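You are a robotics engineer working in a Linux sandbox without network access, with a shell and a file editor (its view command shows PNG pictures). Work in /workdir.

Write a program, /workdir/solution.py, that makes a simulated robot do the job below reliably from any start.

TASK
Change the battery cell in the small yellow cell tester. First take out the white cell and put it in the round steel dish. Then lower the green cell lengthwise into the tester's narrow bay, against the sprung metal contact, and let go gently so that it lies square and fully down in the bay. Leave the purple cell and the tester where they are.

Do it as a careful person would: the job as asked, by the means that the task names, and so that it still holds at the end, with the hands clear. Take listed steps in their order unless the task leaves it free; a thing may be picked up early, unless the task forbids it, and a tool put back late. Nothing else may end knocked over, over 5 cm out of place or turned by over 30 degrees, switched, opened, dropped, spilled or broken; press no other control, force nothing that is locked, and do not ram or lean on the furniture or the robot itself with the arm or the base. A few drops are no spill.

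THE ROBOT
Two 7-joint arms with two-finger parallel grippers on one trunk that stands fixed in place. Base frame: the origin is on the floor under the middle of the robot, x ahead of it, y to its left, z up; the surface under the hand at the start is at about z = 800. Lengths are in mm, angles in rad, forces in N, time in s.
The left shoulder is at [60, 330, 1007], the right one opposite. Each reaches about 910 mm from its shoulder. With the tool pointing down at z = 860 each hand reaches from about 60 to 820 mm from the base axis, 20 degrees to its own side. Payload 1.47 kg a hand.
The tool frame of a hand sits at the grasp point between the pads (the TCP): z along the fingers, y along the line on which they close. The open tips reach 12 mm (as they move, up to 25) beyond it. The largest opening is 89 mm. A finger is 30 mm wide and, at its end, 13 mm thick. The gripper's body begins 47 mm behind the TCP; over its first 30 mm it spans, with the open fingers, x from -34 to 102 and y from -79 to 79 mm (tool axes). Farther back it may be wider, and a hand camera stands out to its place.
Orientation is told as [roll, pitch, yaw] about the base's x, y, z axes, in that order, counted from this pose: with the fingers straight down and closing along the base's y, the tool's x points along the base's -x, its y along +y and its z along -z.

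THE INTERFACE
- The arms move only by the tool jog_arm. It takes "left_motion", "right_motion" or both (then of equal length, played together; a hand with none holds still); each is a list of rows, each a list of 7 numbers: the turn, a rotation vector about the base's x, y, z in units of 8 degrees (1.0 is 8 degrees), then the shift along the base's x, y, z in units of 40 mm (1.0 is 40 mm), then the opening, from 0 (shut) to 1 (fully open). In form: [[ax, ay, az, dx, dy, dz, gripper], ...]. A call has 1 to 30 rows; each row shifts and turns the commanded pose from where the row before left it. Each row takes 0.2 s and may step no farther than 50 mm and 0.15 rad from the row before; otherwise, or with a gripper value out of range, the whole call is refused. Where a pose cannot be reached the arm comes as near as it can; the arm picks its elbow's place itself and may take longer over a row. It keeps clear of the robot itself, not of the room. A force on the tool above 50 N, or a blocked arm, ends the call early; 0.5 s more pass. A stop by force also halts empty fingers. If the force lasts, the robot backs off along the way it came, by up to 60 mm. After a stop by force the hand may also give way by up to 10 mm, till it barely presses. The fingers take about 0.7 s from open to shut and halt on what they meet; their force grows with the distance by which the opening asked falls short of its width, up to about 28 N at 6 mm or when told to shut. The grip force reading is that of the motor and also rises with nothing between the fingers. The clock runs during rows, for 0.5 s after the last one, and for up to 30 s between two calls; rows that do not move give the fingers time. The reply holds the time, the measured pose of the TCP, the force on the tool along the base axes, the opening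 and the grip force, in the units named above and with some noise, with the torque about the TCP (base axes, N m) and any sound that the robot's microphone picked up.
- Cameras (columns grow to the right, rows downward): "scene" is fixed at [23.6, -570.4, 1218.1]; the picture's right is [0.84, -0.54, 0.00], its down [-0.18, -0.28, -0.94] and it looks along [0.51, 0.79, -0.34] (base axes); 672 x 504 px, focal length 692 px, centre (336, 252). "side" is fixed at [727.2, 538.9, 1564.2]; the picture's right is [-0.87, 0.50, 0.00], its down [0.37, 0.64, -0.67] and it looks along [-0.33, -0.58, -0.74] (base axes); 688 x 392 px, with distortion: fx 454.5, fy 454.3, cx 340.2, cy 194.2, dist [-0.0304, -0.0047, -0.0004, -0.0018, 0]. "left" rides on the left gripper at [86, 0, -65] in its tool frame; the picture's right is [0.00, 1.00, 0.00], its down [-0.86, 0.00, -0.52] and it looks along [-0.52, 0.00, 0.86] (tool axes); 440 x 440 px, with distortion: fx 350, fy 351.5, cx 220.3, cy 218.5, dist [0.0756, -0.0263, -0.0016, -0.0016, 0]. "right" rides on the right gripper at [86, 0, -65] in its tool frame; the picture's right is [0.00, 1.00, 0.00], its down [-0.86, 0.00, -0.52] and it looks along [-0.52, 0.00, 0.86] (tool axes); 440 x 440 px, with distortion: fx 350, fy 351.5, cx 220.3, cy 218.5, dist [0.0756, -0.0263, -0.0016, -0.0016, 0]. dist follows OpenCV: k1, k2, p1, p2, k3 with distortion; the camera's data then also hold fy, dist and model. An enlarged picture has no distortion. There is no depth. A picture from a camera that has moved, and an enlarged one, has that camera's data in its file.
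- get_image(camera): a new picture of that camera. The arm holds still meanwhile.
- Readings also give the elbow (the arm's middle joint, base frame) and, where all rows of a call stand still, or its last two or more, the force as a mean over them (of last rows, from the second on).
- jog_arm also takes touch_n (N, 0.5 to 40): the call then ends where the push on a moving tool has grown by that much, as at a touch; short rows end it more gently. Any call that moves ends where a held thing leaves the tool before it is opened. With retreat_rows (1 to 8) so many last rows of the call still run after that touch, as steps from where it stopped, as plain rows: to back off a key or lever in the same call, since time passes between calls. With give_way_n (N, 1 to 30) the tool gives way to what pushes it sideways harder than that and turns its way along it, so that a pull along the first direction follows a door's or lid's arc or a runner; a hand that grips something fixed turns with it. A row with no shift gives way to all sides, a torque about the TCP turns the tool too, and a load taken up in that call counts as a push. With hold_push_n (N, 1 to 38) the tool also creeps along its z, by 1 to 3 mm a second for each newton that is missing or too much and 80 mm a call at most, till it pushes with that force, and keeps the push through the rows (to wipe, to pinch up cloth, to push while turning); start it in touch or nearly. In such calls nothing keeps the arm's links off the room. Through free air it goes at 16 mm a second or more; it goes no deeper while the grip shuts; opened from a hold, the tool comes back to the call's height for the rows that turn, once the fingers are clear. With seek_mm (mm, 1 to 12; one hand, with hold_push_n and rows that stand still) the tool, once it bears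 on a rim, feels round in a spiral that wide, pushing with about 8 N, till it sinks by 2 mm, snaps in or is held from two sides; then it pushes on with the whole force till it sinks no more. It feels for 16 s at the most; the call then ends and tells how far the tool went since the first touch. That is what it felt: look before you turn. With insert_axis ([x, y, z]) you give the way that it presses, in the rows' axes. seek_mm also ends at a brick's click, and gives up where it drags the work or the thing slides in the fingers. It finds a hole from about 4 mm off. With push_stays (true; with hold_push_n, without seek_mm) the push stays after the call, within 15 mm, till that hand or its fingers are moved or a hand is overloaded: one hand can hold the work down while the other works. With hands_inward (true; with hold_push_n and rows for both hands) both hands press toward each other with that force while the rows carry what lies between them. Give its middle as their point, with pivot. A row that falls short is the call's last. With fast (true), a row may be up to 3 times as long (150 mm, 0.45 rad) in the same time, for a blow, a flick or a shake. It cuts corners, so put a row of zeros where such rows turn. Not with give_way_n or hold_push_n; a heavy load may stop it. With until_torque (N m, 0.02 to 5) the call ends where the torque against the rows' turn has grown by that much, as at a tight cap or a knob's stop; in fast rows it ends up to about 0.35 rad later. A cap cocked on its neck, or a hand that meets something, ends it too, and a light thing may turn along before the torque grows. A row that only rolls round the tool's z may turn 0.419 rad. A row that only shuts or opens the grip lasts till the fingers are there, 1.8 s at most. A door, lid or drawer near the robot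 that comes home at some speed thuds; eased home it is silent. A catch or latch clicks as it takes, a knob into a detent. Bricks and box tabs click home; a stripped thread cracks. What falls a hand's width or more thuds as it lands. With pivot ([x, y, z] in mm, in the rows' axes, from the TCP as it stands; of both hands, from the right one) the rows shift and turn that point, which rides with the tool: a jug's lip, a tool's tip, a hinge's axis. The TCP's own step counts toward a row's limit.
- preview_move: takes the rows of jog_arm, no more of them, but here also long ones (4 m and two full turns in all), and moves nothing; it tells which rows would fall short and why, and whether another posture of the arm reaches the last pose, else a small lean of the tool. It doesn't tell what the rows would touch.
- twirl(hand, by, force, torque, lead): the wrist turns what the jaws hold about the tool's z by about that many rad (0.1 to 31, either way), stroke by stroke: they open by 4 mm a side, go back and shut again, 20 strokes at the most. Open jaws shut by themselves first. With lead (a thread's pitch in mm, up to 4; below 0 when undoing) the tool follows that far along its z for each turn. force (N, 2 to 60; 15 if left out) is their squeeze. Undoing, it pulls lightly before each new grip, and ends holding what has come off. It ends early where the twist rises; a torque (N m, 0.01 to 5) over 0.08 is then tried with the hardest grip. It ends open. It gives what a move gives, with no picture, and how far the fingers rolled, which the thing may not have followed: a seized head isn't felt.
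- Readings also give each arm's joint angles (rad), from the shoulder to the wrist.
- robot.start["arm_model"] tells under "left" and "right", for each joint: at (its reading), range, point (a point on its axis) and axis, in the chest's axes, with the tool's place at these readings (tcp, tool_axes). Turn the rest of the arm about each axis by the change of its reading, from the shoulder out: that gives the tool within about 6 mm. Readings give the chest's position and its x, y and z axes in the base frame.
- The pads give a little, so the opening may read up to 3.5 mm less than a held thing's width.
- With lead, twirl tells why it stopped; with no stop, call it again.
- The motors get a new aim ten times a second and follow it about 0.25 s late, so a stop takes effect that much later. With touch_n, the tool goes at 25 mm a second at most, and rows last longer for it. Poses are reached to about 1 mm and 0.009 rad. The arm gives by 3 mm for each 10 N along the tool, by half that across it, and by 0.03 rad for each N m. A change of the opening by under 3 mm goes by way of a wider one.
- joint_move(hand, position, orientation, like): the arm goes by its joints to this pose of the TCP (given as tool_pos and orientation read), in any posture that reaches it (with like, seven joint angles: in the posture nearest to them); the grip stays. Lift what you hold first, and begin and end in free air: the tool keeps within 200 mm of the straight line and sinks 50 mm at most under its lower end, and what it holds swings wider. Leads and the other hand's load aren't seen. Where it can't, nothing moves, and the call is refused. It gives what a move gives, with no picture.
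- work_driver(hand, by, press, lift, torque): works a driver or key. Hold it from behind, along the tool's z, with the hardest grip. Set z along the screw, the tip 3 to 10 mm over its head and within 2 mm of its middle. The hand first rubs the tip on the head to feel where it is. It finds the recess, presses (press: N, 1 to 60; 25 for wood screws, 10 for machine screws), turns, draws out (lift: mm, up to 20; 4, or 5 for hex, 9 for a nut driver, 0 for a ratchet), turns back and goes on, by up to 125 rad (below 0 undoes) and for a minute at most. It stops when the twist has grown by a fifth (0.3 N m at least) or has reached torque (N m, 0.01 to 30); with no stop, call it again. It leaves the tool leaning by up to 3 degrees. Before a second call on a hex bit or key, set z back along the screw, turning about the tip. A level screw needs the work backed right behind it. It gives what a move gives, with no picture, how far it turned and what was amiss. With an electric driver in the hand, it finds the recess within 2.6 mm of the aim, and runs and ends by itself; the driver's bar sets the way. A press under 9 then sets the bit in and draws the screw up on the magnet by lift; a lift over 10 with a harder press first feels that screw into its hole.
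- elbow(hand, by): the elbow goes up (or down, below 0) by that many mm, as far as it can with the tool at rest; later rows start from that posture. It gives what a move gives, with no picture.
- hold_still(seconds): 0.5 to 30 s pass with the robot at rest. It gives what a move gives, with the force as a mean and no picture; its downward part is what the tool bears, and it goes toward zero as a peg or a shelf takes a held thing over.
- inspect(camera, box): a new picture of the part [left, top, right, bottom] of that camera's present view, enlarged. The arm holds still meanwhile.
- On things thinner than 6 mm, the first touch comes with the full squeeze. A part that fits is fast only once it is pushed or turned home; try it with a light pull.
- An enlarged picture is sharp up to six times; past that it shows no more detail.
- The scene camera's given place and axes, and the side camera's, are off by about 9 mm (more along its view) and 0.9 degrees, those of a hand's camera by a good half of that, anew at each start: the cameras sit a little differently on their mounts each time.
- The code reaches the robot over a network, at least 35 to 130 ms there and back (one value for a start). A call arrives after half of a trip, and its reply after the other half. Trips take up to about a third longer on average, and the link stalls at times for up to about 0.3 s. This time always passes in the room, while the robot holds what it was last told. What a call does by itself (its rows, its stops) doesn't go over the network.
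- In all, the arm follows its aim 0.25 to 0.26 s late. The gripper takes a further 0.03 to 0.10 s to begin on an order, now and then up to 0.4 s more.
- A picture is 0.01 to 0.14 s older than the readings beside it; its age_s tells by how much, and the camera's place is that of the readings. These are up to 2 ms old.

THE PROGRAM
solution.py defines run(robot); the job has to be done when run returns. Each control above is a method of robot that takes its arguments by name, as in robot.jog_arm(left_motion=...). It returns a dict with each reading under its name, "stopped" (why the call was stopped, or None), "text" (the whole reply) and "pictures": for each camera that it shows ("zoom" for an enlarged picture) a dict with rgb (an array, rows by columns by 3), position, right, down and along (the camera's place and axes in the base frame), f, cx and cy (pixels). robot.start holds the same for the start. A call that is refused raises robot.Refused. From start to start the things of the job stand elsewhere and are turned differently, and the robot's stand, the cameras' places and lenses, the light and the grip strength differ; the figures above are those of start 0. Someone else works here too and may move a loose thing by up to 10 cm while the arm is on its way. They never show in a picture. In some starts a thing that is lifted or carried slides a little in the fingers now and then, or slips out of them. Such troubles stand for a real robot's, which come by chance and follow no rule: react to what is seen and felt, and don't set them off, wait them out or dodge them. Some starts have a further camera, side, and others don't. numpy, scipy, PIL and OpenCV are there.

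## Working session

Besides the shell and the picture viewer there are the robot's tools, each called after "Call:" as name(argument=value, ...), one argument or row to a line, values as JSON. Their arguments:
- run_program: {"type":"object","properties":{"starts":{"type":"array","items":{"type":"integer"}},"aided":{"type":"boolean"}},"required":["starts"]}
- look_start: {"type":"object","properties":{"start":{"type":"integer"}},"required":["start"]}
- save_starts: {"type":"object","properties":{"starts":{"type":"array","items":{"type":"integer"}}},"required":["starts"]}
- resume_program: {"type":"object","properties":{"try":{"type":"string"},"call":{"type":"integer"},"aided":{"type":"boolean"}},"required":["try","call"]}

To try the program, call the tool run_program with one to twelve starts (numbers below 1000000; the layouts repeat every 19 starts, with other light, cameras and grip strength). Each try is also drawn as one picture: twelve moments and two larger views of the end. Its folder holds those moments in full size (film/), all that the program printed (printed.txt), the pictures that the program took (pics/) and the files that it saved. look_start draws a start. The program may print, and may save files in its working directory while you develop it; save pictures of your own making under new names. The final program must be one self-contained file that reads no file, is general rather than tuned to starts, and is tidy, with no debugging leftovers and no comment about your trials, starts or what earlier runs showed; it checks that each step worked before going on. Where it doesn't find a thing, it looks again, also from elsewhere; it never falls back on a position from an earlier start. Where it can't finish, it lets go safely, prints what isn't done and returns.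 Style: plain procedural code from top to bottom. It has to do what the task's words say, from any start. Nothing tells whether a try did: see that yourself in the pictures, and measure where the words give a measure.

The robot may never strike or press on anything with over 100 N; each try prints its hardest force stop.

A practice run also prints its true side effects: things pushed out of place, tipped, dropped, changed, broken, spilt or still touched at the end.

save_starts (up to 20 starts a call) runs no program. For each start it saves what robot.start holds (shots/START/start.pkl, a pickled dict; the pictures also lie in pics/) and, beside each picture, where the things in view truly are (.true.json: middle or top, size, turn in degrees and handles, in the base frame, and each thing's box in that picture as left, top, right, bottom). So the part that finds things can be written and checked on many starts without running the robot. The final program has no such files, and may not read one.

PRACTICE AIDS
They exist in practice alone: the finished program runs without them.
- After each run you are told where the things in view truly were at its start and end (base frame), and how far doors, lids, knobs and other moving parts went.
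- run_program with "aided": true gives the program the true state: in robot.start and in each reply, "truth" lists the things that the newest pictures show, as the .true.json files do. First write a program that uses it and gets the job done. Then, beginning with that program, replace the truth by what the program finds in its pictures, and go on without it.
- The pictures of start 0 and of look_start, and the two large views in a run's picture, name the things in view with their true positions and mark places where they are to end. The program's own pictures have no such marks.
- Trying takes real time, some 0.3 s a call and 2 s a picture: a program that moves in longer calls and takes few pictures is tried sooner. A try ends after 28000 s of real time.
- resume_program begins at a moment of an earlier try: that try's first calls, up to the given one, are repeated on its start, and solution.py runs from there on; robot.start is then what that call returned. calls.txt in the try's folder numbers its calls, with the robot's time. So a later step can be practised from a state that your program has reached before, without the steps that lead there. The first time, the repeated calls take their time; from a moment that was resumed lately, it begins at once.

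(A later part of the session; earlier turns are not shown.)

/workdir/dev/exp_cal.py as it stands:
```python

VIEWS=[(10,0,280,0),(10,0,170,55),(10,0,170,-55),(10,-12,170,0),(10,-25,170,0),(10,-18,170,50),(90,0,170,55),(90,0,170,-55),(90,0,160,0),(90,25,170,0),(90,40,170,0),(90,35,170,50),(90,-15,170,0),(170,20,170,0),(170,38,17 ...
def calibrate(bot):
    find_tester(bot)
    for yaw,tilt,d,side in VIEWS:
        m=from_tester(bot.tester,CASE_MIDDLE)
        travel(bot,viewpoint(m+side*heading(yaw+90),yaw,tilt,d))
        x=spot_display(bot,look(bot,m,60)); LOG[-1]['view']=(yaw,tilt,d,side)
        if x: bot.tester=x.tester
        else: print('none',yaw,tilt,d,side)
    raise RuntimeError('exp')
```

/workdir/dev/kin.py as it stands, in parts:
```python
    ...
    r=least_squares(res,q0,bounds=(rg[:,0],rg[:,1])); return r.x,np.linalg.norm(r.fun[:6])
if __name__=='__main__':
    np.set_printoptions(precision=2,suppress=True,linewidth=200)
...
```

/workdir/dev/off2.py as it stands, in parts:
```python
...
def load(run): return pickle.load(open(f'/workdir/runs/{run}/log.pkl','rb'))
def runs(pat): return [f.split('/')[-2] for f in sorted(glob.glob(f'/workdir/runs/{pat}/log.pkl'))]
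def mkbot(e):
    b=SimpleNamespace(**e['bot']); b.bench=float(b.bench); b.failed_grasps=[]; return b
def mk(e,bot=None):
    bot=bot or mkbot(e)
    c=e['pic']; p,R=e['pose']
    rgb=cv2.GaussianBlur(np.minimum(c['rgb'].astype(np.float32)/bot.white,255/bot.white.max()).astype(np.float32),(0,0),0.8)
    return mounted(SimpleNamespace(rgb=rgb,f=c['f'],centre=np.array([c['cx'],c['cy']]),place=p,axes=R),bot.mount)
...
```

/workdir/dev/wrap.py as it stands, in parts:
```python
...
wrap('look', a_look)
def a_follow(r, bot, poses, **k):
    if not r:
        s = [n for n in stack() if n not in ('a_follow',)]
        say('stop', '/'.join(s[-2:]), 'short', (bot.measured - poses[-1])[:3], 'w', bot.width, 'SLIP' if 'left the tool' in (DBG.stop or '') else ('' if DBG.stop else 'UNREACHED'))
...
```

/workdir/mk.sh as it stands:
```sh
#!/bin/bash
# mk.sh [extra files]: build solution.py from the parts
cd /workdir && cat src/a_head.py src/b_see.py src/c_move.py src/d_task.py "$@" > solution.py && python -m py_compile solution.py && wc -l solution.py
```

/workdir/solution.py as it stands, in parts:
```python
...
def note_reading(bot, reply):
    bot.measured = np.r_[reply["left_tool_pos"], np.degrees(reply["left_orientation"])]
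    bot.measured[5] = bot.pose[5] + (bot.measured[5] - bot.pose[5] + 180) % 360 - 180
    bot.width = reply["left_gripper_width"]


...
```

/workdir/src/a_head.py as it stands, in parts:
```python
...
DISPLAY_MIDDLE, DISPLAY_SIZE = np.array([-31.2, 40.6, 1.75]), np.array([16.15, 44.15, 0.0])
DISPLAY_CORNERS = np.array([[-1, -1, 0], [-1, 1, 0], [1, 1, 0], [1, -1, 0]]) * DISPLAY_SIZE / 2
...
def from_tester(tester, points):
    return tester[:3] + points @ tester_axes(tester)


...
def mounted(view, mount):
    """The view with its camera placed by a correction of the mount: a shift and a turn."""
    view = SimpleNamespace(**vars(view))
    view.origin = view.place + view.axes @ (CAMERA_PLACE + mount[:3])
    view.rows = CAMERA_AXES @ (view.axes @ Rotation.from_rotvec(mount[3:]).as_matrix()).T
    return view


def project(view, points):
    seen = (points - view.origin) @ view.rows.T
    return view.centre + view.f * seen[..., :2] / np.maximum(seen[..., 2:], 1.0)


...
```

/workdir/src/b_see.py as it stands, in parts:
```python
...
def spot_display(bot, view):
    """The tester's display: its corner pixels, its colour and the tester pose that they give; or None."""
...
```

Call:
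run_program(
  starts=[0,16,7,12,13,14],
  aided=true,
)

```text
start 0: the program ran to its end; ended at 6 s after 3 calls; force stops 0; side effects: none; picture: runs/013_start0/film.png
truly, at the start (base frame, mm): white battery cell middle [689.0, 171.0, 823.0], turned -90.0 degrees; dish top [360.0, -51.0, 814.0], turned 128.0 degrees; green battery cell middle [570.0, 121.0, 807.0], turned -24.0 degrees; tester bay top [669.0, 171.0, 816.0], turned -90.0 degrees; kitchen scale tare button middle [514.0, 385.0, 819.0], slid to -0.0 (shut 0.0, open 2.0); steel parts dish middle [360.0, -51.0, 821.0], turned 128.0 degrees; grey resin ball cup middle [620.0, 270.0, 806.0], turned -90.0 degrees; kitchen scale middle [600.0, 440.0, 809.0], turned -90.0 degrees; sprung contact middle [669.0, 195.0, 824.0], slid to -0.0 (shut 0.0, open 5.0); cell tester key middle [638.0, 142.0, 818.0], slid to -0.0 (shut 0.0, open 2.0); cell tester middle [660.0, 170.0, 814.0], turned -90.0 degrees; white resin ball cup middle [700.0, 280.0, 806.0], turned -90.0 degrees; lab beaker middle [710.0, -95.0, 847.0], turned -90.0 degrees; purple battery cell middle [659.0, 50.0, 807.0], turned -90.0 degrees; curing time dial middle [772.0, 315.0, 826.0], turned to 0.0 degrees (shut 0.0, open 180.0)
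truly, at the end (base frame, mm): white battery cell middle [689.0, 171.0, 823.0], turned -90.0 degrees; dish top [360.0, -51.0, 814.0], turned 128.0 degrees; green battery cell middle [570.0, 121.0, 807.0], turned -24.0 degrees; tester bay top [669.0, 171.0, 816.0], turned -90.0 degrees; steel parts dish middle [360.0, -51.0, 821.0], turned 128.0 degrees; cell tester key middle [638.0, 142.0, 818.0], slid to -0.0 (shut 0.0, open 2.0); purple battery cell middle [659.0, 50.0, 807.0], turned -90.0 degrees; cell tester middle [660.0, 170.0, 814.0], turned -90.0 degrees; sprung contact middle [669.0, 195.0, 824.0], slid to -0.0 (shut 0.0, open 5.0); lab beaker middle [710.0, -95.0, 847.0], turned -90.0 degrees; grey resin ball cup middle [620.0, 270.0, 806.0], turned -90.0 degrees; ultrasonic bath start key middle [818.0, 40.0, 867.0], slid to -0.0 (shut 0.0, open 2.0); white resin ball cup middle [700.0, 280.0, 806.0], turned -90.0 degrees; kitchen scale tare button middle [514.0, 385.0, 819.0], slid to -0.0 (shut 0.0, open 2.0)
truly, parts that move: kitchen scale tare button slides from 0 (shut) to 2 (open) mm: -0 at the start, -0 to -0 on the way, -0 at the end; sprung contact slides from 0 (shut) to 5 (open) mm: -0 at the start, -0 to -0 on the way, -0 at the end; cell tester key slides from 0 (shut) to 2 (open) mm: -0 at the start, -0 to -0 on the way, -0 at the end; curing time dial turns from 0 (shut) to 180 (open) degrees: 0 at the start, 0 to 0 on the way, 0 at the end; ultrasonic bath start key slides from 0 (shut) to 2 (open) mm: -0 at the start, -0 to -0 on the way, -0 at the end
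Traceback (most recent call last):
  File "solution.py", line 928, in run
    try: _run(Spy(robot))
         ~~~~^^^^^^^^^^^^
  File "solution.py", line 868, in run
    calibrate(bot)
    ~~~~~~~~~^^^^^
  File "solution.py", line 935, in calibrate
    find_tester(bot)
    ~~~~~~~~~~~^^^^^
  File "solution.py", line 566, in find_tester
    overview = look_at(bot, place, yaw, 12, 380, 380)
  File "solution.py", line 551, in look_at
    travel(bot, viewpoint(target, yaw, tilt, distance))
    ~~~~~~^^^^^^^^^^^^^^^^^^^^^^^^^^^^^^^^^^^^^^^^^^^^^
  File "solution.py", line 493, in travel
    if far and above[2] == pose[2] or glide(bot, pose, 10, touch_n=4):
                                      ~~~~~^^^^^^^^^^^^^^^^^^^^^^^^^^
  File "solution.py", line 471, in glide
    return follow(bot, [aim(np.zeros(3), between[:3], between[3:]) for between in way], step, **options)
  File "solution.py", line 905, in g
    r = f(*a, **k); after(r, *a, **k); return r
                    ~~~~~^^^^^^^^^^^^
TypeError: a_follow() takes 3 positional arguments but 4 were given
6 end 0

start 16: the program ran to its end; ended at 6 s after 3 calls; force stops 0; side effects: none; picture: runs/013_start16/film.png
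truly, at the start (base frame, mm): white battery cell middle [739.0, 121.0, 823.0], turned -90.0 degrees; dish top [523.0, -141.0, 814.0], turned 6.0 degrees; green battery cell middle [561.0, 105.0, 807.0], turned -47.0 degrees; tester bay top [719.0, 121.0, 816.0], turned -90.0 degrees; steel parts dish middle [523.0, -141.0, 821.0], turned 6.0 degrees; kitchen scale tare button middle [564.0, 335.0, 819.0], slid to -0.0 (shut 0.0, open 2.0); purple battery cell middle [709.0, 0.0, 807.0], turned -90.0 degrees; lab beaker middle [760.0, -145.0, 847.0], turned -90.0 degrees; cell tester key middle [688.0, 92.0, 818.0], slid to -0.0 (shut 0.0, open 2.0)
truly, at the end (base frame, mm): white battery cell middle [739.0, 121.0, 823.0], turned -90.0 degrees; dish top [523.0, -141.0, 814.0], turned 6.0 degrees; green battery cell middle [561.0, 105.0, 807.0], turned -47.0 degrees; tester bay top [719.0, 121.0, 816.0], turned -90.0 degrees; steel parts dish middle [523.0, -141.0, 821.0], turned 6.0 degrees; cell tester key middle [688.0, 92.0, 818.0], slid to -0.0 (shut 0.0, open 2.0); purple battery cell middle [709.0, 0.0, 807.0], turned -90.0 degrees; cell tester middle [710.0, 120.0, 814.0], turned -90.0 degrees; sprung contact middle [719.0, 145.0, 824.0], slid to -0.0 (shut 0.0, open 5.0); grey resin ball cup middle [670.0, 220.0, 806.0], turned -90.0 degrees; kitchen scale tare button middle [564.0, 335.0, 819.0], slid to -0.0 (shut 0.0, open 2.0); lab beaker middle [760.0, -145.0, 847.0], turned -90.0 degrees; white resin ball cup middle [750.0, 230.0, 806.0], turned -90.0 degrees; ultrasonic bath start key middle [868.0, -10.0, 867.0], slid to -0.0 (shut 0.0, open 2.0)
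truly, parts that move: kitchen scale tare button slides from 0 (shut) to 2 (open) mm: -0 at the start, -0 to -0 on the way, -0 at the end; cell tester key slides from 0 (shut) to 2 (open) mm: -0 at the start, -0 to -0 on the way, -0 at the end; sprung contact slides from 0 (shut) to 5 (open) mm: -0 at the start, -0 to -0 on the way, -0 at the end; ultrasonic bath start key slides from 0 (shut) to 2 (open) mm: -0 at the start, -0 to -0 on the way, -0 at the end
Traceback (most recent call last):
  File "solution.py", line 928, in run
    try: _run(Spy(robot))
         ~~~~^^^^^^^^^^^^
  File "solution.py", line 868, in run
    calibrate(bot)
    ~~~~~~~~~^^^^^
  File "solution.py", line 935, in calibrate
    find_tester(bot)
    ~~~~~~~~~~~^^^^^
  File "solution.py", line 566, in find_tester
    overview = look_at(bot, place, yaw, 12, 380, 380)
  File "solution.py", line 551, in look_at
    travel(bot, viewpoint(target, yaw, tilt, distance))
    ~~~~~~^^^^^^^^^^^^^^^^^^^^^^^^^^^^^^^^^^^^^^^^^^^^^
  File "solution.py", line 493, in travel
    if far and above[2] == pose[2] or glide(bot, pose, 10, touch_n=4):
                                      ~~~~~^^^^^^^^^^^^^^^^^^^^^^^^^^
  File "solution.py", line 471, in glide
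    return follow(bot, [aim(np.zeros(3), between[:3], between[3:]) for between in way], step, **options)
  File "solution.py", line 905, in g
    r = f(*a, **k); after(r, *a, **k); return r
                    ~~~~~^^^^^^^^^^^^
TypeError: a_follow() takes 3 positional arguments but 4 were given
6 end 0

start 7: the program ran to its end; ended at 6 s after 3 calls; force stops 0; side effects: none; picture: runs/013_start7/film.png
truly, at the start (base frame, mm): white battery cell middle [689.0, 171.0, 823.0], turned -90.0 degrees; dish top [499.0, -102.0, 814.0], turned -44.0 degrees; green battery cell middle [569.0, 109.0, 807.0], turned -31.0 degrees; tester bay top [669.0, 171.0, 816.0], turned -90.0 degrees; steel parts dish middle [499.0, -102.0, 821.0], turned -44.0 degrees; kitchen scale tare button middle [514.0, 385.0, 819.0], slid to -0.0 (shut 0.0, open 2.0); grey resin ball cup middle [620.0, 270.0, 806.0], turned -90.0 degrees; cell tester key middle [638.0, 142.0, 818.0], slid to -0.0 (shut 0.0, open 2.0); sprung contact middle [669.0, 195.0, 824.0], slid to -0.0 (shut 0.0, open 5.0); cell tester middle [660.0, 170.0, 814.0], turned -90.0 degrees; kitchen scale middle [600.0, 440.0, 809.0], turned -90.0 degrees; lab beaker middle [710.0, -95.0, 847.0], turned -90.0 degrees; white resin ball cup middle [700.0, 280.0, 806.0], turned -90.0 degrees; purple battery cell middle [659.0, 50.0, 807.0], turned -90.0 degrees
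truly, at the end (base frame, mm): white battery cell middle [689.0, 171.0, 823.0], turned -90.0 degrees; dish top [499.0, -102.0, 814.0], turned -44.0 degrees; green battery cell middle [569.0, 109.0, 807.0], turned -31.0 degrees; tester bay top [669.0, 171.0, 816.0], turned -90.0 degrees; steel parts dish middle [499.0, -102.0, 821.0], turned -44.0 degrees; cell tester key middle [638.0, 142.0, 818.0], slid to -0.0 (shut 0.0, open 2.0); purple battery cell middle [659.0, 50.0, 807.0], turned -90.0 degrees; cell tester middle [660.0, 170.0, 814.0], turned -90.0 degrees; sprung contact middle [669.0, 195.0, 824.0], slid to -0.0 (shut 0.0, open 5.0); lab beaker middle [710.0, -95.0, 847.0], turned -90.0 degrees; grey resin ball cup middle [620.0, 270.0, 806.0], turned -90.0 degrees; ultrasonic bath start key middle [818.0, 40.0, 867.0], slid to -0.0 (shut 0.0, open 2.0); white resin ball cup middle [700.0, 280.0, 806.0], turned -90.0 degrees; kitchen scale tare button middle [514.0, 385.0, 819.0], slid to -0.0 (shut 0.0, open 2.0)
truly, parts that move: kitchen scale tare button slides from 0 (shut) to 2 (open) mm: -0 at the start, -0 to -0 on the way, -0 at the end; cell tester key slides from 0 (shut) to 2 (open) mm: -0 at the start, -0 to -0 on the way, -0 at the end; sprung contact slides from 0 (shut) to 5 (open) mm: -0 at the start, -0 to -0 on the way, -0 at the end; ultrasonic bath start key slides from 0 (shut) to 2 (open) mm: -0 at the start, -0 to -0 on the way, -0 at the end
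Traceback (most recent call last):
  File "solution.py", line 928, in run
    try: _run(Spy(robot))
         ~~~~^^^^^^^^^^^^
  File "solution.py", line 868, in run
    calibrate(bot)
    ~~~~~~~~~^^^^^
  File "solution.py", line 935, in calibrate
    find_tester(bot)
    ~~~~~~~~~~~^^^^^
  File "solution.py", line 566, in find_tester
    overview = look_at(bot, place, yaw, 12, 380, 380)
  File "solution.py", line 551, in look_at
    travel(bot, viewpoint(target, yaw, tilt, distance))
    ~~~~~~^^^^^^^^^^^^^^^^^^^^^^^^^^^^^^^^^^^^^^^^^^^^^
  File "solution.py", line 493, in travel
    if far and above[2] == pose[2] or glide(bot, pose, 10, touch_n=4):
                                      ~~~~~^^^^^^^^^^^^^^^^^^^^^^^^^^
  File "solution.py", line 471, in glide
    return follow(bot, [aim(np.zeros(3), between[:3], between[3:]) for between in way], step, **options)
  File "solution.py", line 905, in g
    r = f(*a, **k); after(r, *a, **k); return r
                    ~~~~~^^^^^^^^^^^^
TypeError: a_follow() takes 3 positional arguments but 4 were given
6 end 0

start 12: the program ran to its end; ended at 6 s after 3 calls; force stops 0; side effects: none; picture: runs/013_start12/film.png
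truly, at the start (base frame, mm): white battery cell middle [689.0, 171.0, 823.0], turned -90.0 degrees; dish top [353.0, -103.0, 814.0], turned 70.0 degrees; green battery cell middle [552.0, 81.0, 807.0], turned -8.0 degrees; tester bay top [669.0, 171.0, 816.0], turned -90.0 degrees; kitchen scale tare button middle [514.0, 385.0, 819.0], slid to -0.0 (shut 0.0, open 2.0); steel parts dish middle [353.0, -103.0, 821.0], turned 70.0 degrees; grey resin ball cup middle [620.0, 270.0, 806.0], turned -90.0 degrees; cell tester key middle [638.0, 142.0, 818.0], slid to -0.0 (shut 0.0, open 2.0); sprung contact middle [669.0, 195.0, 824.0], slid to -0.0 (shut 0.0, open 5.0); cell tester middle [660.0, 170.0, 814.0], turned -90.0 degrees; kitchen scale middle [600.0, 440.0, 809.0], turned -90.0 degrees; purple battery cell middle [659.0, 50.0, 807.0], turned -90.0 degrees; white resin ball cup middle [700.0, 280.0, 806.0], turned -90.0 degrees; curing time dial middle [772.0, 315.0, 826.0], turned to 0.0 degrees (shut 0.0, open 180.0); lab beaker middle [710.0, -95.0, 847.0], turned -90.0 degrees
truly, at the end (base frame, mm): white battery cell middle [689.0, 171.0, 823.0], turned -90.0 degrees; dish top [353.0, -103.0, 814.0], turned 70.0 degrees; green battery cell middle [552.0, 81.0, 807.0], turned -8.0 degrees; tester bay top [669.0, 171.0, 816.0], turned -90.0 degrees; cell tester key middle [638.0, 142.0, 818.0], slid to -0.0 (shut 0.0, open 2.0); purple battery cell middle [659.0, 50.0, 807.0], turned -90.0 degrees; steel parts dish middle [353.0, -103.0, 821.0], turned 70.0 degrees; cell tester middle [660.0, 170.0, 814.0], turned -90.0 degrees; sprung contact middle [669.0, 195.0, 824.0], slid to -0.0 (shut 0.0, open 5.0); lab beaker middle [710.0, -95.0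, 847.0], turned -90.0 degrees; grey resin ball cup middle [620.0, 270.0, 806.0], turned -90.0 degrees; ultrasonic bath start key middle [818.0, 40.0, 867.0], slid to -0.0 (shut 0.0, open 2.0); white resin ball cup middle [700.0, 280.0, 806.0], turned -90.0 degrees; kitchen scale tare button middle [514.0, 385.0, 819.0], slid to -0.0 (shut 0.0, open 2.0)
truly, parts that move: kitchen scale tare button slides from 0 (shut) to 2 (open) mm: -0 at the start, -0 to -0 on the way, -0 at the end; cell tester key slides from 0 (shut) to 2 (open) mm: -0 at the start, -0 to -0 on the way, -0 at the end; sprung contact slides from 0 (shut) to 5 (open) mm: -0 at the start, -0 to -0 on the way, -0 at the end; curing time dial turns from 0 (shut) to 180 (open) degrees: 0 at the start, 0 to 0 on the way, 0 at the end; ultrasonic bath start key slides from 0 (shut) to 2 (open) mm: -0 at the start, -0 to -0 on the way, -0 at the end
Traceback (most recent call last):
  File "solution.py", line 928, in run
    try: _run(Spy(robot))
         ~~~~^^^^^^^^^^^^
  File "solution.py", line 868, in run
    calibrate(bot)
    ~~~~~~~~~^^^^^
  File "solution.py", line 935, in calibrate
    find_tester(bot)
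    ~~~~~~~~~~~^^^^^
  File "solution.py", line 566, in find_tester
    overview = look_at(bot, place, yaw, 12, 380, 380)
  File "solution.py", line 551, in look_at
    travel(bot, viewpoint(target, yaw, tilt, distance))
    ~~~~~~^^^^^^^^^^^^^^^^^^^^^^^^^^^^^^^^^^^^^^^^^^^^^
  File "solution.py", line 493, in travel
    if far and above[2] == pose[2] or glide(bot, pose, 10, touch_n=4):
                                      ~~~~~^^^^^^^^^^^^^^^^^^^^^^^^^^
  File "solution.py", line 471, in glide
    return follow(bot, [aim(np.zeros(3), between[:3], between[3:]) for between in way], step, **options)
  File "solution.py", line 905, in g
    r = f(*a, **k); after(r, *a, **k); return r
                    ~~~~~^^^^^^^^^^^^
TypeError: a_follow() takes 3 positional arguments but 4 were given
6 end 0

start 13: the program ran to its end; ended at 8 s after 3 calls; force stops 0; side effects: none; picture: runs/013_start13/film.png
truly, at the start (base frame, mm): white battery cell middle [739.0, 222.0, 823.0], turned -90.0 degrees; dish top [558.0, -56.0, 814.0], turned 114.0 degrees; green battery cell middle [543.0, 142.0, 807.0], turned 87.0 degrees; tester bay top [719.0, 222.0, 816.0], turned -90.0 degrees; steel parts dish middle [558.0, -56.0, 821.0], turned 114.0 degrees; kitchen scale tare button middle [564.0, 435.0, 819.0], slid to -0.0 (shut 0.0, open 2.0); grey resin ball cup middle [670.0, 320.0, 806.0], turned -90.0 degrees; lab beaker middle [760.0, -45.0, 847.0], turned -90.0 degrees
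truly, at the end (base frame, mm): white battery cell middle [739.0, 222.0, 823.0], turned -90.0 degrees; dish top [558.0, -56.0, 814.0], turned 114.0 degrees; green battery cell middle [543.0, 142.0, 807.0], turned 87.0 degrees; tester bay top [719.0, 222.0, 816.0], turned -90.0 degrees; steel parts dish middle [558.0, -56.0, 821.0], turned 114.0 degrees; purple battery cell middle [709.0, 100.0, 807.0], turned -90.0 degrees; cell tester key middle [688.0, 192.0, 818.0], slid to -0.0 (shut 0.0, open 2.0); lab beaker middle [760.0, -45.0, 847.0], turned -90.0 degrees; cell tester middle [710.0, 220.0, 814.0], turned -90.0 degrees; sprung contact middle [719.0, 245.0, 824.0], slid to -0.0 (shut 0.0, open 5.0); grey resin ball cup middle [670.0, 320.0, 806.0], turned -90.0 degrees; ultrasonic bath start key middle [868.0, 90.0, 867.0], slid to -0.0 (shut 0.0, open 2.0)
truly, parts that move: kitchen scale tare button slides from 0 (shut) to 2 (open) mm: -0 at the start, -0 to -0 on the way, -0 at the end; cell tester key slides from 0 (shut) to 2 (open) mm: -0 at the start, -0 to -0 on the way, -0 at the end; sprung contact slides from 0 (shut) to 5 (open) mm: -0 at the start, -0 to -0 on the way, -0 at the end; ultrasonic bath start key slides from 0 (shut) to 2 (open) mm: -0 at the start, -0 to -0 on the way, -0 at the end
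Traceback (most recent call last):
  File "solution.py", line 928, in run
    try: _run(Spy(robot))
         ~~~~^^^^^^^^^^^^
  File "solution.py", line 868, in run
    calibrate(bot)
    ~~~~~~~~~^^^^^
  File "solution.py", line 935, in calibrate
    find_tester(bot)
    ~~~~~~~~~~~^^^^^
  File "solution.py", line 566, in find_tester
    overview = look_at(bot, place, yaw, 12, 380, 380)
  File "solution.py", line 551, in look_at
    travel(bot, viewpoint(target, yaw, tilt, distance))
    ~~~~~~^^^^^^^^^^^^^^^^^^^^^^^^^^^^^^^^^^^^^^^^^^^^^
  File "solution.py", line 493, in travel
    if far and above[2] == pose[2] or glide(bot, pose, 10, touch_n=4):
                                      ~~~~~^^^^^^^^^^^^^^^^^^^^^^^^^^
  File "solution.py", line 471, in glide
    return follow(bot, [aim(np.zeros(3), between[:3], between[3:]) for between in way], step, **options)
  File "solution.py", line 905, in g
    r = f(*a, **k); after(r, *a, **k); return r
                    ~~~~~^^^^^^^^^^^^
TypeError: a_follow() takes 3 positional arguments but 4 were given
8 end 0

start 14: the program ran to its end; ended at 6 s after 3 calls; force stops 0; side effects: none; picture: runs/013_start14/film.png
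truly, at the start (base frame, mm): white battery cell middle [689.0, 171.0, 823.0], turned -90.0 degrees; dish top [496.0, -34.0, 814.0], turned -89.0 degrees; green battery cell middle [470.0, 82.0, 807.0], turned 163.0 degrees; tester bay top [669.0, 171.0, 816.0], turned -90.0 degrees; steel parts dish middle [496.0, -34.0, 821.0], turned -89.0 degrees; kitchen scale tare button middle [514.0, 385.0, 819.0], slid to -0.0 (shut 0.0, open 2.0); cell tester key middle [638.0, 142.0, 818.0], slid to -0.0 (shut 0.0, open 2.0); grey resin ball cup middle [620.0, 270.0, 806.0], turned -90.0 degrees; sprung contact middle [669.0, 195.0, 824.0], slid to -0.0 (shut 0.0, open 5.0); cell tester middle [660.0, 170.0, 814.0], turned -90.0 degrees; lab beaker middle [710.0, -95.0, 847.0], turned -90.0 degrees
truly, at the end (base frame, mm): white battery cell middle [689.0, 171.0, 823.0], turned -90.0 degrees; dish top [496.0, -34.0, 814.0], turned -89.0 degrees; green battery cell middle [470.0, 82.0, 807.0], turned 163.0 degrees; tester bay top [669.0, 171.0, 816.0], turned -90.0 degrees; steel parts dish middle [496.0, -34.0, 821.0], turned -89.0 degrees; cell tester key middle [638.0, 142.0, 818.0], slid to -0.0 (shut 0.0, open 2.0); purple battery cell middle [659.0, 50.0, 807.0], turned -90.0 degrees; cell tester middle [660.0, 170.0, 814.0], turned -90.0 degrees; sprung contact middle [669.0, 195.0, 824.0], slid to -0.0 (shut 0.0, open 5.0); lab beaker middle [710.0, -95.0, 847.0], turned -90.0 degrees; grey resin ball cup middle [620.0, 270.0, 806.0], turned -90.0 degrees; ultrasonic bath start key middle [818.0, 40.0, 867.0], slid to -0.0 (shut 0.0, open 2.0); white resin ball cup middle [700.0, 280.0, 806.0], turned -90.0 degrees; kitchen scale tare button middle [514.0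, 385.0, 819.0], slid to -0.0 (shut 0.0, open 2.0)
truly, parts that move: kitchen scale tare button slides from 0 (shut) to 2 (open) mm: -0 at the start, -0 to -0 on the way, -0 at the end; cell tester key slides from 0 (shut) to 2 (open) mm: -0 at the start, -0 to -0 on the way, -0 at the end; sprung contact slides from 0 (shut) to 5 (open) mm: -0 at the start, -0 to -0 on the way, -0 at the end; ultrasonic bath start key slides from 0 (shut) to 2 (open) mm: -0 at the start, -0 to -0 on the way, -0 at the end
Traceback (most recent call last):
  File "solution.py", line 928, in run
    try: _run(Spy(robot))
         ~~~~^^^^^^^^^^^^
  File "solution.py", line 868, in run
    calibrate(bot)
    ~~~~~~~~~^^^^^
  File "solution.py", line 935, in calibrate
    find_tester(bot)
    ~~~~~~~~~~~^^^^^
  File "solution.py", line 566, in find_tester
    overview = look_at(bot, place, yaw, 12, 380, 380)
  File "solution.py", line 551, in look_at
    travel(bot, viewpoint(target, yaw, tilt, distance))
    ~~~~~~^^^^^^^^^^^^^^^^^^^^^^^^^^^^^^^^^^^^^^^^^^^^^
  File "solution.py", line 493, in travel
    if far and above[2] == pose[2] or glide(bot, pose, 10, touch_n=4):
                                      ~~~~~^^^^^^^^^^^^^^^^^^^^^^^^^^
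  File "solution.py", line 471, in glide
    return follow(bot, [aim(np.zeros(3), between[:3], between[3:]) for between in way], step, **options)
  File "solution.py", line 905, in g
    r = f(*a, **k); after(r, *a, **k); return r
                    ~~~~~^^^^^^^^^^^^
TypeError: a_follow() takes 3 positional arguments but 4 were given
6 end 0
```

```bash
cd /workdir && sed -i 's/def a_follow(r, bot, poses, \*\*k):/def a_follow(r, bot, poses, *a, **k):/' dev/wrap.py && cat > dev/mock.py <<'EOF'
"""Smoke test: a kinematic stand-in for the robot that checks row limits; its pictures are bare wood."""
import pickle,os,sys,numpy as np
from scipy.spatial.transform import Rotation as Ro
class Mock:
    class Refused(Exception): pass
    def __init__(s):
        s.start=pickle.load(open('/workdir/shots/0/start.pkl','rb')); s.p=np.array(s.start['left_tool_pos']); s.R=Ro.identity(); s.w=89; s.t=0
    def rep(s): return dict(left_tool_pos=s.p.tolist(),left_orientation=s.R.as_euler('xyz').tolist(),left_gripper_width=s.w,left_ft_force=[0,0,0],stopped=None,time_s=s.t)
    def jog_arm(s,left_motion=None,right_motion=None,**k):
        import json; json.dumps([left_motion,right_motion,k])
        assert 1<=len(left_motion or right_motion)<=30
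        for r in left_motion or []:
            r=np.array(r); assert np.linalg.norm(r[:3])*8<8.59 and np.linalg.norm(r[3:6])*40<=50 and 0<=r[6]<=1,r
            s.p=s.p+40*r[3:6]; s.R=Ro.from_rotvec(r[:3]*8,degrees=True)*s.R; s.w=89*r[6]; s.t+=.2
        return s.rep()
    def joint_move(s,hand,position,orientation,like): s.p=np.array(position); s.R=Ro.from_euler('xyz',orientation); return s.rep()
    def inspect(s,camera,box):
        k=440/(box[2]-box[0]); assert min(box)>=0 and max(box)<=440
        return dict(pictures=dict(zoom=dict(rgb=np.full((440,440,3),(180,150,120),np.uint8),f=350*k,cx=(220-box[0])*k,cy=(220-box[1])*k)))
os.chdir('/tmp'); G={'__name__':'sol'}; exec(open('/workdir/solution.py').read(),G); G['run'](Mock())
EOF
./mk.sh dev/wrap.py dev/exp_cal.py && python dev/mock.py
```

```text
942 solution.py
Not done: put the white cell in the dish; seat the green cell in the tester's bay (the tester wasn't found).
40 end 16
```

Call:
run_program(
  starts=[0,16,7,13,14],
  aided=true,
)

```text
start 0: the program ran to its end; ended at 93 s after 55 calls; force stops 0; side effects: none; picture: runs/014_start0/film.png
truly, at the start (base frame, mm): white battery cell middle [689.0, 171.0, 823.0], turned -90.0 degrees; dish top [360.0, -51.0, 814.0], turned 128.0 degrees; green battery cell middle [570.0, 121.0, 807.0], turned -24.0 degrees; tester bay top [669.0, 171.0, 816.0], turned -90.0 degrees; kitchen scale tare button middle [514.0, 385.0, 819.0], slid to -0.0 (shut 0.0, open 2.0); steel parts dish middle [360.0, -51.0, 821.0], turned 128.0 degrees; grey resin ball cup middle [620.0, 270.0, 806.0], turned -90.0 degrees; kitchen scale middle [600.0, 440.0, 809.0], turned -90.0 degrees; sprung contact middle [669.0, 195.0, 824.0], slid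 to -0.0 (shut 0.0, open 5.0); cell tester key middle [638.0, 142.0, 818.0], slid to -0.0 (shut 0.0, open 2.0); cell tester middle [660.0, 170.0, 814.0], turned -90.0 degrees; white resin ball cup middle [700.0, 280.0, 806.0], turned -90.0 degrees; lab beaker middle [710.0, -95.0, 847.0], turned -90.0 degrees; purple battery cell middle [659.0, 50.0, 807.0], turned -90.0 degrees; curing time dial middle [772.0, 315.0, 826.0], turned to 0.0 degrees (shut 0.0, open 180.0)
truly, at the end (base frame, mm): white battery cell middle [689.0, 171.0, 823.0], turned -90.0 degrees; dish top [360.0, -51.0, 814.0], turned 128.0 degrees; green battery cell middle [570.0, 121.0, 807.0], turned -24.0 degrees; tester bay top [669.0, 171.0, 816.0], turned -90.0 degrees; steel parts dish middle [360.0, -51.0, 821.0], turned 128.0 degrees; cell tester key middle [638.0, 142.0, 818.0], slid to -0.0 (shut 0.0, open 2.0); purple battery cell middle [659.0, 50.0, 807.0], turned -90.0 degrees; cell tester middle [660.0, 170.0, 814.0], turned -90.0 degrees; sprung contact middle [669.0, 195.0, 824.0], slid to -0.0 (shut 0.0, open 5.0); lab beaker middle [710.0, -95.0, 847.0], turned -90.0 degrees; grey resin ball cup middle [620.0, 270.0, 806.0], turned -90.0 degrees; ultrasonic bath start key middle [818.0, 40.0, 867.0], slid to -0.0 (shut 0.0, open 2.0); white resin ball cup middle [700.0, 280.0, 806.0], turned -90.0 degrees; kitchen scale tare button middle [514.0, 385.0, 819.0], slid to -0.0 (shut 0.0, open 2.0)
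truly, parts that move: kitchen scale tare button slides from 0 (shut) to 2 (open) mm: -0 at the start, -0 to -0 on the way, -0 at the end; sprung contact slides from 0 (shut) to 5 (open) mm: -0 at the start, -0 to -0 on the way, -0 at the end; cell tester key slides from 0 (shut) to 2 (open) mm: -0 at the start, -0 to -0 on the way, -0 at the end; curing time dial turns from 0 (shut) to 180 (open) degrees: 0 at the start, 0 to 0 on the way, 0 at the end; ultrasonic bath start key slides from 0 (shut) to 2 (open) mm: -0 at the start, -0 to -0 on the way, -0 at the end; curing box start key slides from 0 (shut) to 2 (open) mm: -0 at the start, -0 to -0 on the way, -0 at the end; curing box lid turns from 0 (shut) to 100 (open) degrees: -0 at the start, -0 to -0 on the way, -0 at the end; ultrasonic bath lid turns from 0 (shut) to 105 (open) degrees: 105 at the start, 105 to 105 on the way, 105 at the end
none 10 0 170 -55
Not done: put the white cell in the dish; seat the green cell in the tester's bay (exp).
93 end 19

start 16: the program ran to its end; ended at 90 s after 55 calls; force stops 0; side effects: none; picture: runs/014_start16/film.png
truly, at the start (base frame, mm): white battery cell middle [739.0, 121.0, 823.0], turned -90.0 degrees; dish top [523.0, -141.0, 814.0], turned 6.0 degrees; green battery cell middle [561.0, 105.0, 807.0], turned -47.0 degrees; tester bay top [719.0, 121.0, 816.0], turned -90.0 degrees; steel parts dish middle [523.0, -141.0, 821.0], turned 6.0 degrees; kitchen scale tare button middle [564.0, 335.0, 819.0], slid to -0.0 (shut 0.0, open 2.0); purple battery cell middle [709.0, 0.0, 807.0], turned -90.0 degrees; lab beaker middle [760.0, -145.0, 847.0], turned -90.0 degrees; cell tester key middle [688.0, 92.0, 818.0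], slid to -0.0 (shut 0.0, open 2.0)
truly, at the end (base frame, mm): white battery cell middle [739.0, 121.0, 823.0], turned -90.0 degrees; dish top [523.0, -141.0, 814.0], turned 6.0 degrees; green battery cell middle [561.0, 105.0, 807.0], turned -47.0 degrees; tester bay top [719.0, 121.0, 816.0], turned -90.0 degrees; steel parts dish middle [523.0, -141.0, 821.0], turned 6.0 degrees; cell tester key middle [688.0, 92.0, 818.0], slid to -0.0 (shut 0.0, open 2.0); purple battery cell middle [709.0, 0.0, 807.0], turned -90.0 degrees; cell tester middle [710.0, 120.0, 814.0], turned -90.0 degrees; sprung contact middle [719.0, 145.0, 824.0], slid to -0.0 (shut 0.0, open 5.0); grey resin ball cup middle [670.0, 220.0, 806.0], turned -90.0 degrees; kitchen scale tare button middle [564.0, 335.0, 819.0], slid to -0.0 (shut 0.0, open 2.0); lab beaker middle [760.0, -145.0, 847.0], turned -90.0 degrees; white resin ball cup middle [750.0, 230.0, 806.0], turned -90.0 degrees; ultrasonic bath start key middle [868.0, -10.0, 867.0], slid to -0.0 (shut 0.0, open 2.0)
truly, parts that move: kitchen scale tare button slides from 0 (shut) to 2 (open) mm: -0 at the start, -0 to -0 on the way, -0 at the end; cell tester key slides from 0 (shut) to 2 (open) mm: -0 at the start, -0 to -0 on the way, -0 at the end; sprung contact slides from 0 (shut) to 5 (open) mm: -0 at the start, -0 to -0 on the way, -0 at the end; ultrasonic bath start key slides from 0 (shut) to 2 (open) mm: -0 at the start, -0 to -0 on the way, -0 at the end; curing time dial turns from 0 (shut) to 180 (open) degrees: 0 at the start, 0 to 0 on the way, 0 at the end; curing box start key slides from 0 (shut) to 2 (open) mm: -0 at the start, -0 to -0 on the way, -0 at the end; curing box lid turns from 0 (shut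) to 100 (open) degrees: -0 at the start, -0 to -0 on the way, -0 at the end; ultrasonic bath lid turns from 0 (shut) to 105 (open) degrees: 105 at the start, 105 to 105 on the way, 105 at the end
Not done: put the white cell in the dish; seat the green cell in the tester's bay (exp).
90 end 19

start 7: the program ran to its end; ended at 93 s after 55 calls; force stops 0; side effects: none; picture: runs/014_start7/film.png
truly, at the start (base frame, mm): white battery cell middle [689.0, 171.0, 823.0], turned -90.0 degrees; dish top [499.0, -102.0, 814.0], turned -44.0 degrees; green battery cell middle [569.0, 109.0, 807.0], turned -31.0 degrees; tester bay top [669.0, 171.0, 816.0], turned -90.0 degrees; steel parts dish middle [499.0, -102.0, 821.0], turned -44.0 degrees; kitchen scale tare button middle [514.0, 385.0, 819.0], slid to -0.0 (shut 0.0, open 2.0); grey resin ball cup middle [620.0, 270.0, 806.0], turned -90.0 degrees; cell tester key middle [638.0, 142.0, 818.0], slid to -0.0 (shut 0.0, open 2.0); sprung contact middle [669.0, 195.0, 824.0], slid to -0.0 (shut 0.0, open 5.0); cell tester middle [660.0, 170.0, 814.0], turned -90.0 degrees; kitchen scale middle [600.0, 440.0, 809.0], turned -90.0 degrees; lab beaker middle [710.0, -95.0, 847.0], turned -90.0 degrees; white resin ball cup middle [700.0, 280.0, 806.0], turned -90.0 degrees; purple battery cell middle [659.0, 50.0, 807.0], turned -90.0 degrees
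truly, at the end (base frame, mm): white battery cell middle [689.0, 171.0, 823.0], turned -90.0 degrees; dish top [499.0, -102.0, 814.0], turned -44.0 degrees; green battery cell middle [569.0, 109.0, 807.0], turned -31.0 degrees; tester bay top [669.0, 171.0, 816.0], turned -90.0 degrees; steel parts dish middle [499.0, -102.0, 821.0], turned -44.0 degrees; cell tester key middle [638.0, 142.0, 818.0], slid to -0.0 (shut 0.0, open 2.0); purple battery cell middle [659.0, 50.0, 807.0], turned -90.0 degrees; cell tester middle [660.0, 170.0, 814.0], turned -90.0 degrees; sprung contact middle [669.0, 195.0, 824.0], slid to -0.0 (shut 0.0, open 5.0); lab beaker middle [710.0, -95.0, 847.0], turned -90.0 degrees; grey resin ball cup middle [620.0, 270.0, 806.0], turned -90.0 degrees; ultrasonic bath start key middle [818.0, 40.0, 867.0], slid to -0.0 (shut 0.0, open 2.0); white resin ball cup middle [700.0, 280.0, 806.0], turned -90.0 degrees; kitchen scale tare button middle [514.0, 385.0, 819.0], slid to -0.0 (shut 0.0, open 2.0)
truly, parts that move: kitchen scale tare button slides from 0 (shut) to 2 (open) mm: -0 at the start, -0 to -0 on the way, -0 at the end; cell tester key slides from 0 (shut) to 2 (open) mm: -0 at the start, -0 to -0 on the way, -0 at the end; sprung contact slides from 0 (shut) to 5 (open) mm: -0 at the start, -0 to -0 on the way, -0 at the end; ultrasonic bath start key slides from 0 (shut) to 2 (open) mm: -0 at the start, -0 to -0 on the way, -0 at the end; curing time dial turns from 0 (shut) to 180 (open) degrees: 0 at the start, 0 to 0 on the way, 0 at the end; curing box start key slides from 0 (shut) to 2 (open) mm: -0 at the start, -0 to -0 on the way, -0 at the end; curing box lid turns from 0 (shut) to 100 (open) degrees: -0 at the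 start, -0 to -0 on the way, -0 at the end; ultrasonic bath lid turns from 0 (shut) to 105 (open) degrees: 105 at the start, 105 to 105 on the way, 105 at the end
Not done: put the white cell in the dish; seat the green cell in the tester's bay (exp).
93 end 19

start 13: the program ran to its end; ended at 92 s after 55 calls; force stops 0; side effects: none; picture: runs/014_start13/film.png
truly, at the start (base frame, mm): white battery cell middle [739.0, 222.0, 823.0], turned -90.0 degrees; dish top [558.0, -56.0, 814.0], turned 114.0 degrees; green battery cell middle [543.0, 142.0, 807.0], turned 87.0 degrees; tester bay top [719.0, 222.0, 816.0], turned -90.0 degrees; steel parts dish middle [558.0, -56.0, 821.0], turned 114.0 degrees; kitchen scale tare button middle [564.0, 435.0, 819.0], slid to -0.0 (shut 0.0, open 2.0); grey resin ball cup middle [670.0, 320.0, 806.0], turned -90.0 degrees; lab beaker middle [760.0, -45.0, 847.0], turned -90.0 degrees
truly, at the end (base frame, mm): white battery cell middle [739.0, 222.0, 823.0], turned -90.0 degrees; dish top [558.0, -56.0, 814.0], turned 114.0 degrees; green battery cell middle [543.0, 142.0, 807.0], turned 87.0 degrees; tester bay top [719.0, 222.0, 816.0], turned -90.0 degrees; steel parts dish middle [558.0, -56.0, 821.0], turned 114.0 degrees; purple battery cell middle [709.0, 100.0, 807.0], turned -90.0 degrees; cell tester key middle [688.0, 192.0, 818.0], slid to -0.0 (shut 0.0, open 2.0); lab beaker middle [760.0, -45.0, 847.0], turned -90.0 degrees; cell tester middle [710.0, 220.0, 814.0], turned -90.0 degrees; sprung contact middle [719.0, 245.0, 824.0], slid to -0.0 (shut 0.0, open 5.0); grey resin ball cup middle [670.0, 320.0, 806.0], turned -90.0 degrees; ultrasonic bath start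 key middle [868.0, 90.0, 867.0], slid to -0.0 (shut 0.0, open 2.0)
truly, parts that move: kitchen scale tare button slides from 0 (shut) to 2 (open) mm: -0 at the start, -0 to -0 on the way, -0 at the end; cell tester key slides from 0 (shut) to 2 (open) mm: -0 at the start, -0 to -0 on the way, -0 at the end; sprung contact slides from 0 (shut) to 5 (open) mm: -0 at the start, -0 to -0 on the way, -0 at the end; ultrasonic bath start key slides from 0 (shut) to 2 (open) mm: -0 at the start, -0 to -0 on the way, -0 at the end; curing time dial turns from 0 (shut) to 180 (open) degrees: 0 at the start, 0 to 0 on the way, 0 at the end; curing box start key slides from 0 (shut) to 2 (open) mm: -0 at the start, -0 to -0 on the way, -0 at the end
none 10 0 170 -55
Not done: put the white cell in the dish; seat the green cell in the tester's bay (exp).
92 end 19

start 14: the program ran to its end; ended at 92 s after 55 calls; force stops 0; side effects: none; picture: runs/014_start14/film.png
truly, at the start (base frame, mm): white battery cell middle [689.0, 171.0, 823.0], turned -90.0 degrees; dish top [496.0, -34.0, 814.0], turned -89.0 degrees; green battery cell middle [470.0, 82.0, 807.0], turned 163.0 degrees; tester bay top [669.0, 171.0, 816.0], turned -90.0 degrees; steel parts dish middle [496.0, -34.0, 821.0], turned -89.0 degrees; kitchen scale tare button middle [514.0, 385.0, 819.0], slid to -0.0 (shut 0.0, open 2.0); cell tester key middle [638.0, 142.0, 818.0], slid to -0.0 (shut 0.0, open 2.0); grey resin ball cup middle [620.0, 270.0, 806.0], turned -90.0 degrees; sprung contact middle [669.0, 195.0, 824.0], slid to -0.0 (shut 0.0, open 5.0); cell tester middle [660.0, 170.0, 814.0], turned -90.0 degrees; lab beaker middle [710.0, -95.0, 847.0],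 turned -90.0 degrees
truly, at the end (base frame, mm): white battery cell middle [689.0, 171.0, 823.0], turned -90.0 degrees; dish top [496.0, -34.0, 814.0], turned -89.0 degrees; green battery cell middle [470.0, 82.0, 807.0], turned 163.0 degrees; tester bay top [669.0, 171.0, 816.0], turned -90.0 degrees; steel parts dish middle [496.0, -34.0, 821.0], turned -89.0 degrees; cell tester key middle [638.0, 142.0, 818.0], slid to -0.0 (shut 0.0, open 2.0); purple battery cell middle [659.0, 50.0, 807.0], turned -90.0 degrees; cell tester middle [660.0, 170.0, 814.0], turned -90.0 degrees; sprung contact middle [669.0, 195.0, 824.0], slid to -0.0 (shut 0.0, open 5.0); lab beaker middle [710.0, -95.0, 847.0], turned -90.0 degrees; grey resin ball cup middle [620.0, 270.0, 806.0], turned -90.0 degrees; ultrasonic bath start key middle [818.0, 40.0, 867.0], slid to -0.0 (shut 0.0, open 2.0); white resin ball cup middle [700.0, 280.0, 806.0], turned -90.0 degrees; kitchen scale tare button middle [514.0, 385.0, 819.0], slid to -0.0 (shut 0.0, open 2.0)
truly, parts that move: kitchen scale tare button slides from 0 (shut) to 2 (open) mm: -0 at the start, -0 to -0 on the way, -0 at the end; cell tester key slides from 0 (shut) to 2 (open) mm: -0 at the start, -0 to -0 on the way, -0 at the end; sprung contact slides from 0 (shut) to 5 (open) mm: -0 at the start, -0 to -0 on the way, -0 at the end; ultrasonic bath start key slides from 0 (shut) to 2 (open) mm: -0 at the start, -0 to -0 on the way, -0 at the end; curing time dial turns from 0 (shut) to 180 (open) degrees: 0 at the start, 0 to 0 on the way, 0 at the end; curing box start key slides from 0 (shut) to 2 (open) mm: -0 at the start, -0 to -0 on the way, -0 at the end; curing box lid turns from 0 (shut) to 100 (open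) degrees: -0 at the start, -0 to -0 on the way, -0 at the end
Not done: put the white cell in the dish; seat the green cell in the tester's bay (exp).
92 end 19
```

```bash
cd /workdir && cat > dev/t3.py <<'EOF'
exec(open('/workdir/dev/off2.py').read())
import itertools
D={}
for r in runs('014*'):
    L=load(r); d={}
    for e in L:
        if 'view' in e:
            x=spot_display(mkbot(e),mk(e))
            if x: d[e['view']]=x
    t=np.array(L[5]['truth']['cell tester']['centre']); D[r]=(d,np.r_[t[0]+9.25,t[1]-25.7,816,0])
V=[e['view'] for e in L if 'view' in e]
def ba(ds,size=False):
    def res(x):
        C=DISPLAY_CORNERS*([1+x[10]/16.15,1+x[11]/44.15,1] if size else 1)
        c=from_tester(x[6:10],DISPLAY_MIDDLE+C)
        return np.ravel([project(mounted(d.view,x[:6]),c)-d.corners for d in ds])
    f=least_squares(res,np.r_[np.zeros(6),ds[0].tester,[0,0]*size],x_scale='jac'); return f.x,np.sqrt(np.mean(f.fun**2)),f.fun
for r,(d,t) in D.items():
    for size in (False,True):
        x,rms,fun=ba(list(d.values()),size); print(r,size,'err',x[6:10]-t,'mount',x[:3],np.degrees(x[3:6]),x[10:],f'rms {rms:.2f}')
    print('   per-view mean resid',np.round(fun.reshape(-1,4,2).mean(1).T,1).tolist())
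sets={'old':[V[0],V[3],V[13],V[9],V[8]],
 'a':[V[0],V[5],V[16],V[11],V[7]],'b':[V[0],V[4],V[14],V[6],V[7]],'c':[V[0],V[4],V[15],V[16],V[6],V[7]],'d':[V[0],V[5],V[16],V[10],V[6],V[7]],'e':[V[0],V[4],V[1],V[14],V[10],V[6],V[7],V[12]]}
for n,S in sets.items():
  for size in (False,True):
    E=np.array([ba([d[v] for v in S if v in d],size)[0][6:10]-t for d,t in D.values()])
    print(n,size,'mean',E.mean(0),'sd',E.std(0))
EOF
python dev/t3.py
```

```text
014_start0 False err [ 0.04 -0.02  0.11  0.06] mount [-2.66  2.44 -0.28] [-0.26  0.01  0.03] [] rms 0.51
014_start0 True err [ 0.04 -0.02  0.11  0.06] mount [-2.66  2.43 -0.27] [-0.26  0.01  0.03] [-0.   -0.01] rms 0.51
   per-view mean resid [[-0.2, 0.5, -1.1, -0.1, 0.0, -0.0, -0.0, 0.7, 0.0, 0.7, -0.7, 0.9, 0.2, -0.4, -0.0, -0.2], [-0.0, -0.0, 0.2, 0.1, -0.1, 0.4, -0.8, -0.6, -0.4, 0.8, 0.4, 0.8, -0.4, -0.4, -0.8, 0.6]]
014_start13 False err [-0.09  0.12  0.04 -0.04] mount [ 0.59 -1.82  4.14] [-0.25 -0.21 -0.05] [] rms 0.43
014_start13 True err [-0.07  0.11  0.04 -0.04] mount [ 0.47 -1.86  4.27] [-0.25 -0.2  -0.06] [-0.1  -0.12] rms 0.39
   per-view mean resid [[0.1, 0.0, 0.0, -0.0, 0.2, -0.0, 0.4, -0.5, 0.5, 0.2, 0.5, -0.8, -0.3, 0.0, -0.3, -0.0], [0.1, 0.3, 0.4, 0.9, -0.7, -0.6, -0.6, -0.3, 0.4, -0.3, -0.1, -0.0, -0.2, 0.2, 0.4, 0.0]]
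014_start14 False err [-0.04 -0.08  0.03 -0.08] mount [ 9.01  3.44 -8.03] [-0.52 -0.39  0.23] [] rms 0.34
014_start14 True err [-0.03 -0.08  0.03 -0.08] mount [ 8.94  3.42 -7.96] [-0.52 -0.38  0.23] [-0.05 -0.08] rms 0.33
   per-view mean resid [[-0.1, 0.0, -0.4, 0.3, -0.5, -0.1, 0.2, 0.5, -0.1, 0.5, 0.2, 0.1, -0.2, 0.3, -0.3, -0.2, -0.2], [-0.0, 0.1, 0.5, 0.4, -0.1, -0.7, 0.4, -0.3, 0.4, -0.1, 0.1, 0.2, -0.2, -0.0, 0.1, -0.2, -0.6]]
014_start16 False err [-0.06 -0.05  0.13  0.01] mount [ 3.1  -2.   -9.07] [-0.01  0.25 -0.  ] [] rms 0.43
014_start16 True err [-0.08 -0.05  0.12  0.01] mount [ 3.17 -1.98 -9.14] [-0.01  0.24  0.  ] [0.07 0.08] rms 0.42
   per-view mean resid [[0.1, 0.5, -0.3, -0.3, -0.1, -0.5, 0.5, -0.1, 0.5, 0.7, -0.3, -0.5, -0.4, -0.2, -0.1, -0.0, 0.6], [-0.1, -0.7, 0.6, -0.6, 0.7, -0.3, 0.4, -0.5, -0.1, 0.4, -0.2, 0.8, 0.2, -0.0, -0.3, -0.1, -0.2]]
014_start7 False err [-0.11  0.07  0.25 -0.01] mount [-3.19 -2.28 -1.63] [-0.6   0.39 -0.66] [] rms 0.55
014_start7 True err [-0.1   0.07  0.25 -0.01] mount [-3.23 -2.29 -1.59] [-0.61  0.4  -0.66] [-0.03 -0.05] rms 0.54
   per-view mean resid [[-0.2, 0.3, -0.1, -0.2, -0.0, -0.5, -0.4, 0.1, 0.1, 0.3, 0.5, 0.1, 0.1, 0.1, -0.1, 0.3, -0.3], [0.0, 0.8, -0.9, -0.8, 1.1, -0.5, -1.3, -0.2, 1.0, 0.1, 0.9, -0.0, 0.8, -0.1, 0.3, -0.5, -0.6]]
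old False mean [-0.12 -0.04  0.04 -0.31] sd [0.08 0.12 0.15 0.28]
old True mean [-0.16 -0.    0.07 -0.3 ] sd [0.16 0.1  0.17 0.27]
a False mean [-0.    0.    0.24  0.04] sd [0.18 0.09 0.34 0.04]
a True mean [-0.    0.    0.24  0.04] sd [0.17 0.1  0.31 0.03]
b False mean [ 0.01  0.06 -0.08  0.04] sd [0.21 0.1  0.26 0.12]
b True mean [ 0.01  0.06 -0.08  0.04] sd [0.21 0.1  0.26 0.12]
c False mean [ 0.02  0.05 -0.18  0.01] sd [0.15 0.08 0.24 0.06]
c True mean [ 0.02  0.05 -0.18  0.01] sd [0.15 0.08 0.24 0.06]
d False mean [0.01 0.01 0.28 0.05] sd [0.16 0.09 0.22 0.1 ]
d True mean [0.01 0.01 0.29 0.05] sd [0.16 0.1  0.22 0.1 ]
e False mean [-0.05  0.01  0.07  0.  ] sd [0.18 0.11 0.17 0.1 ]
e True mean [-0.04  0.01  0.06  0.01] sd [0.17 0.11 0.17 0.1 ]
```

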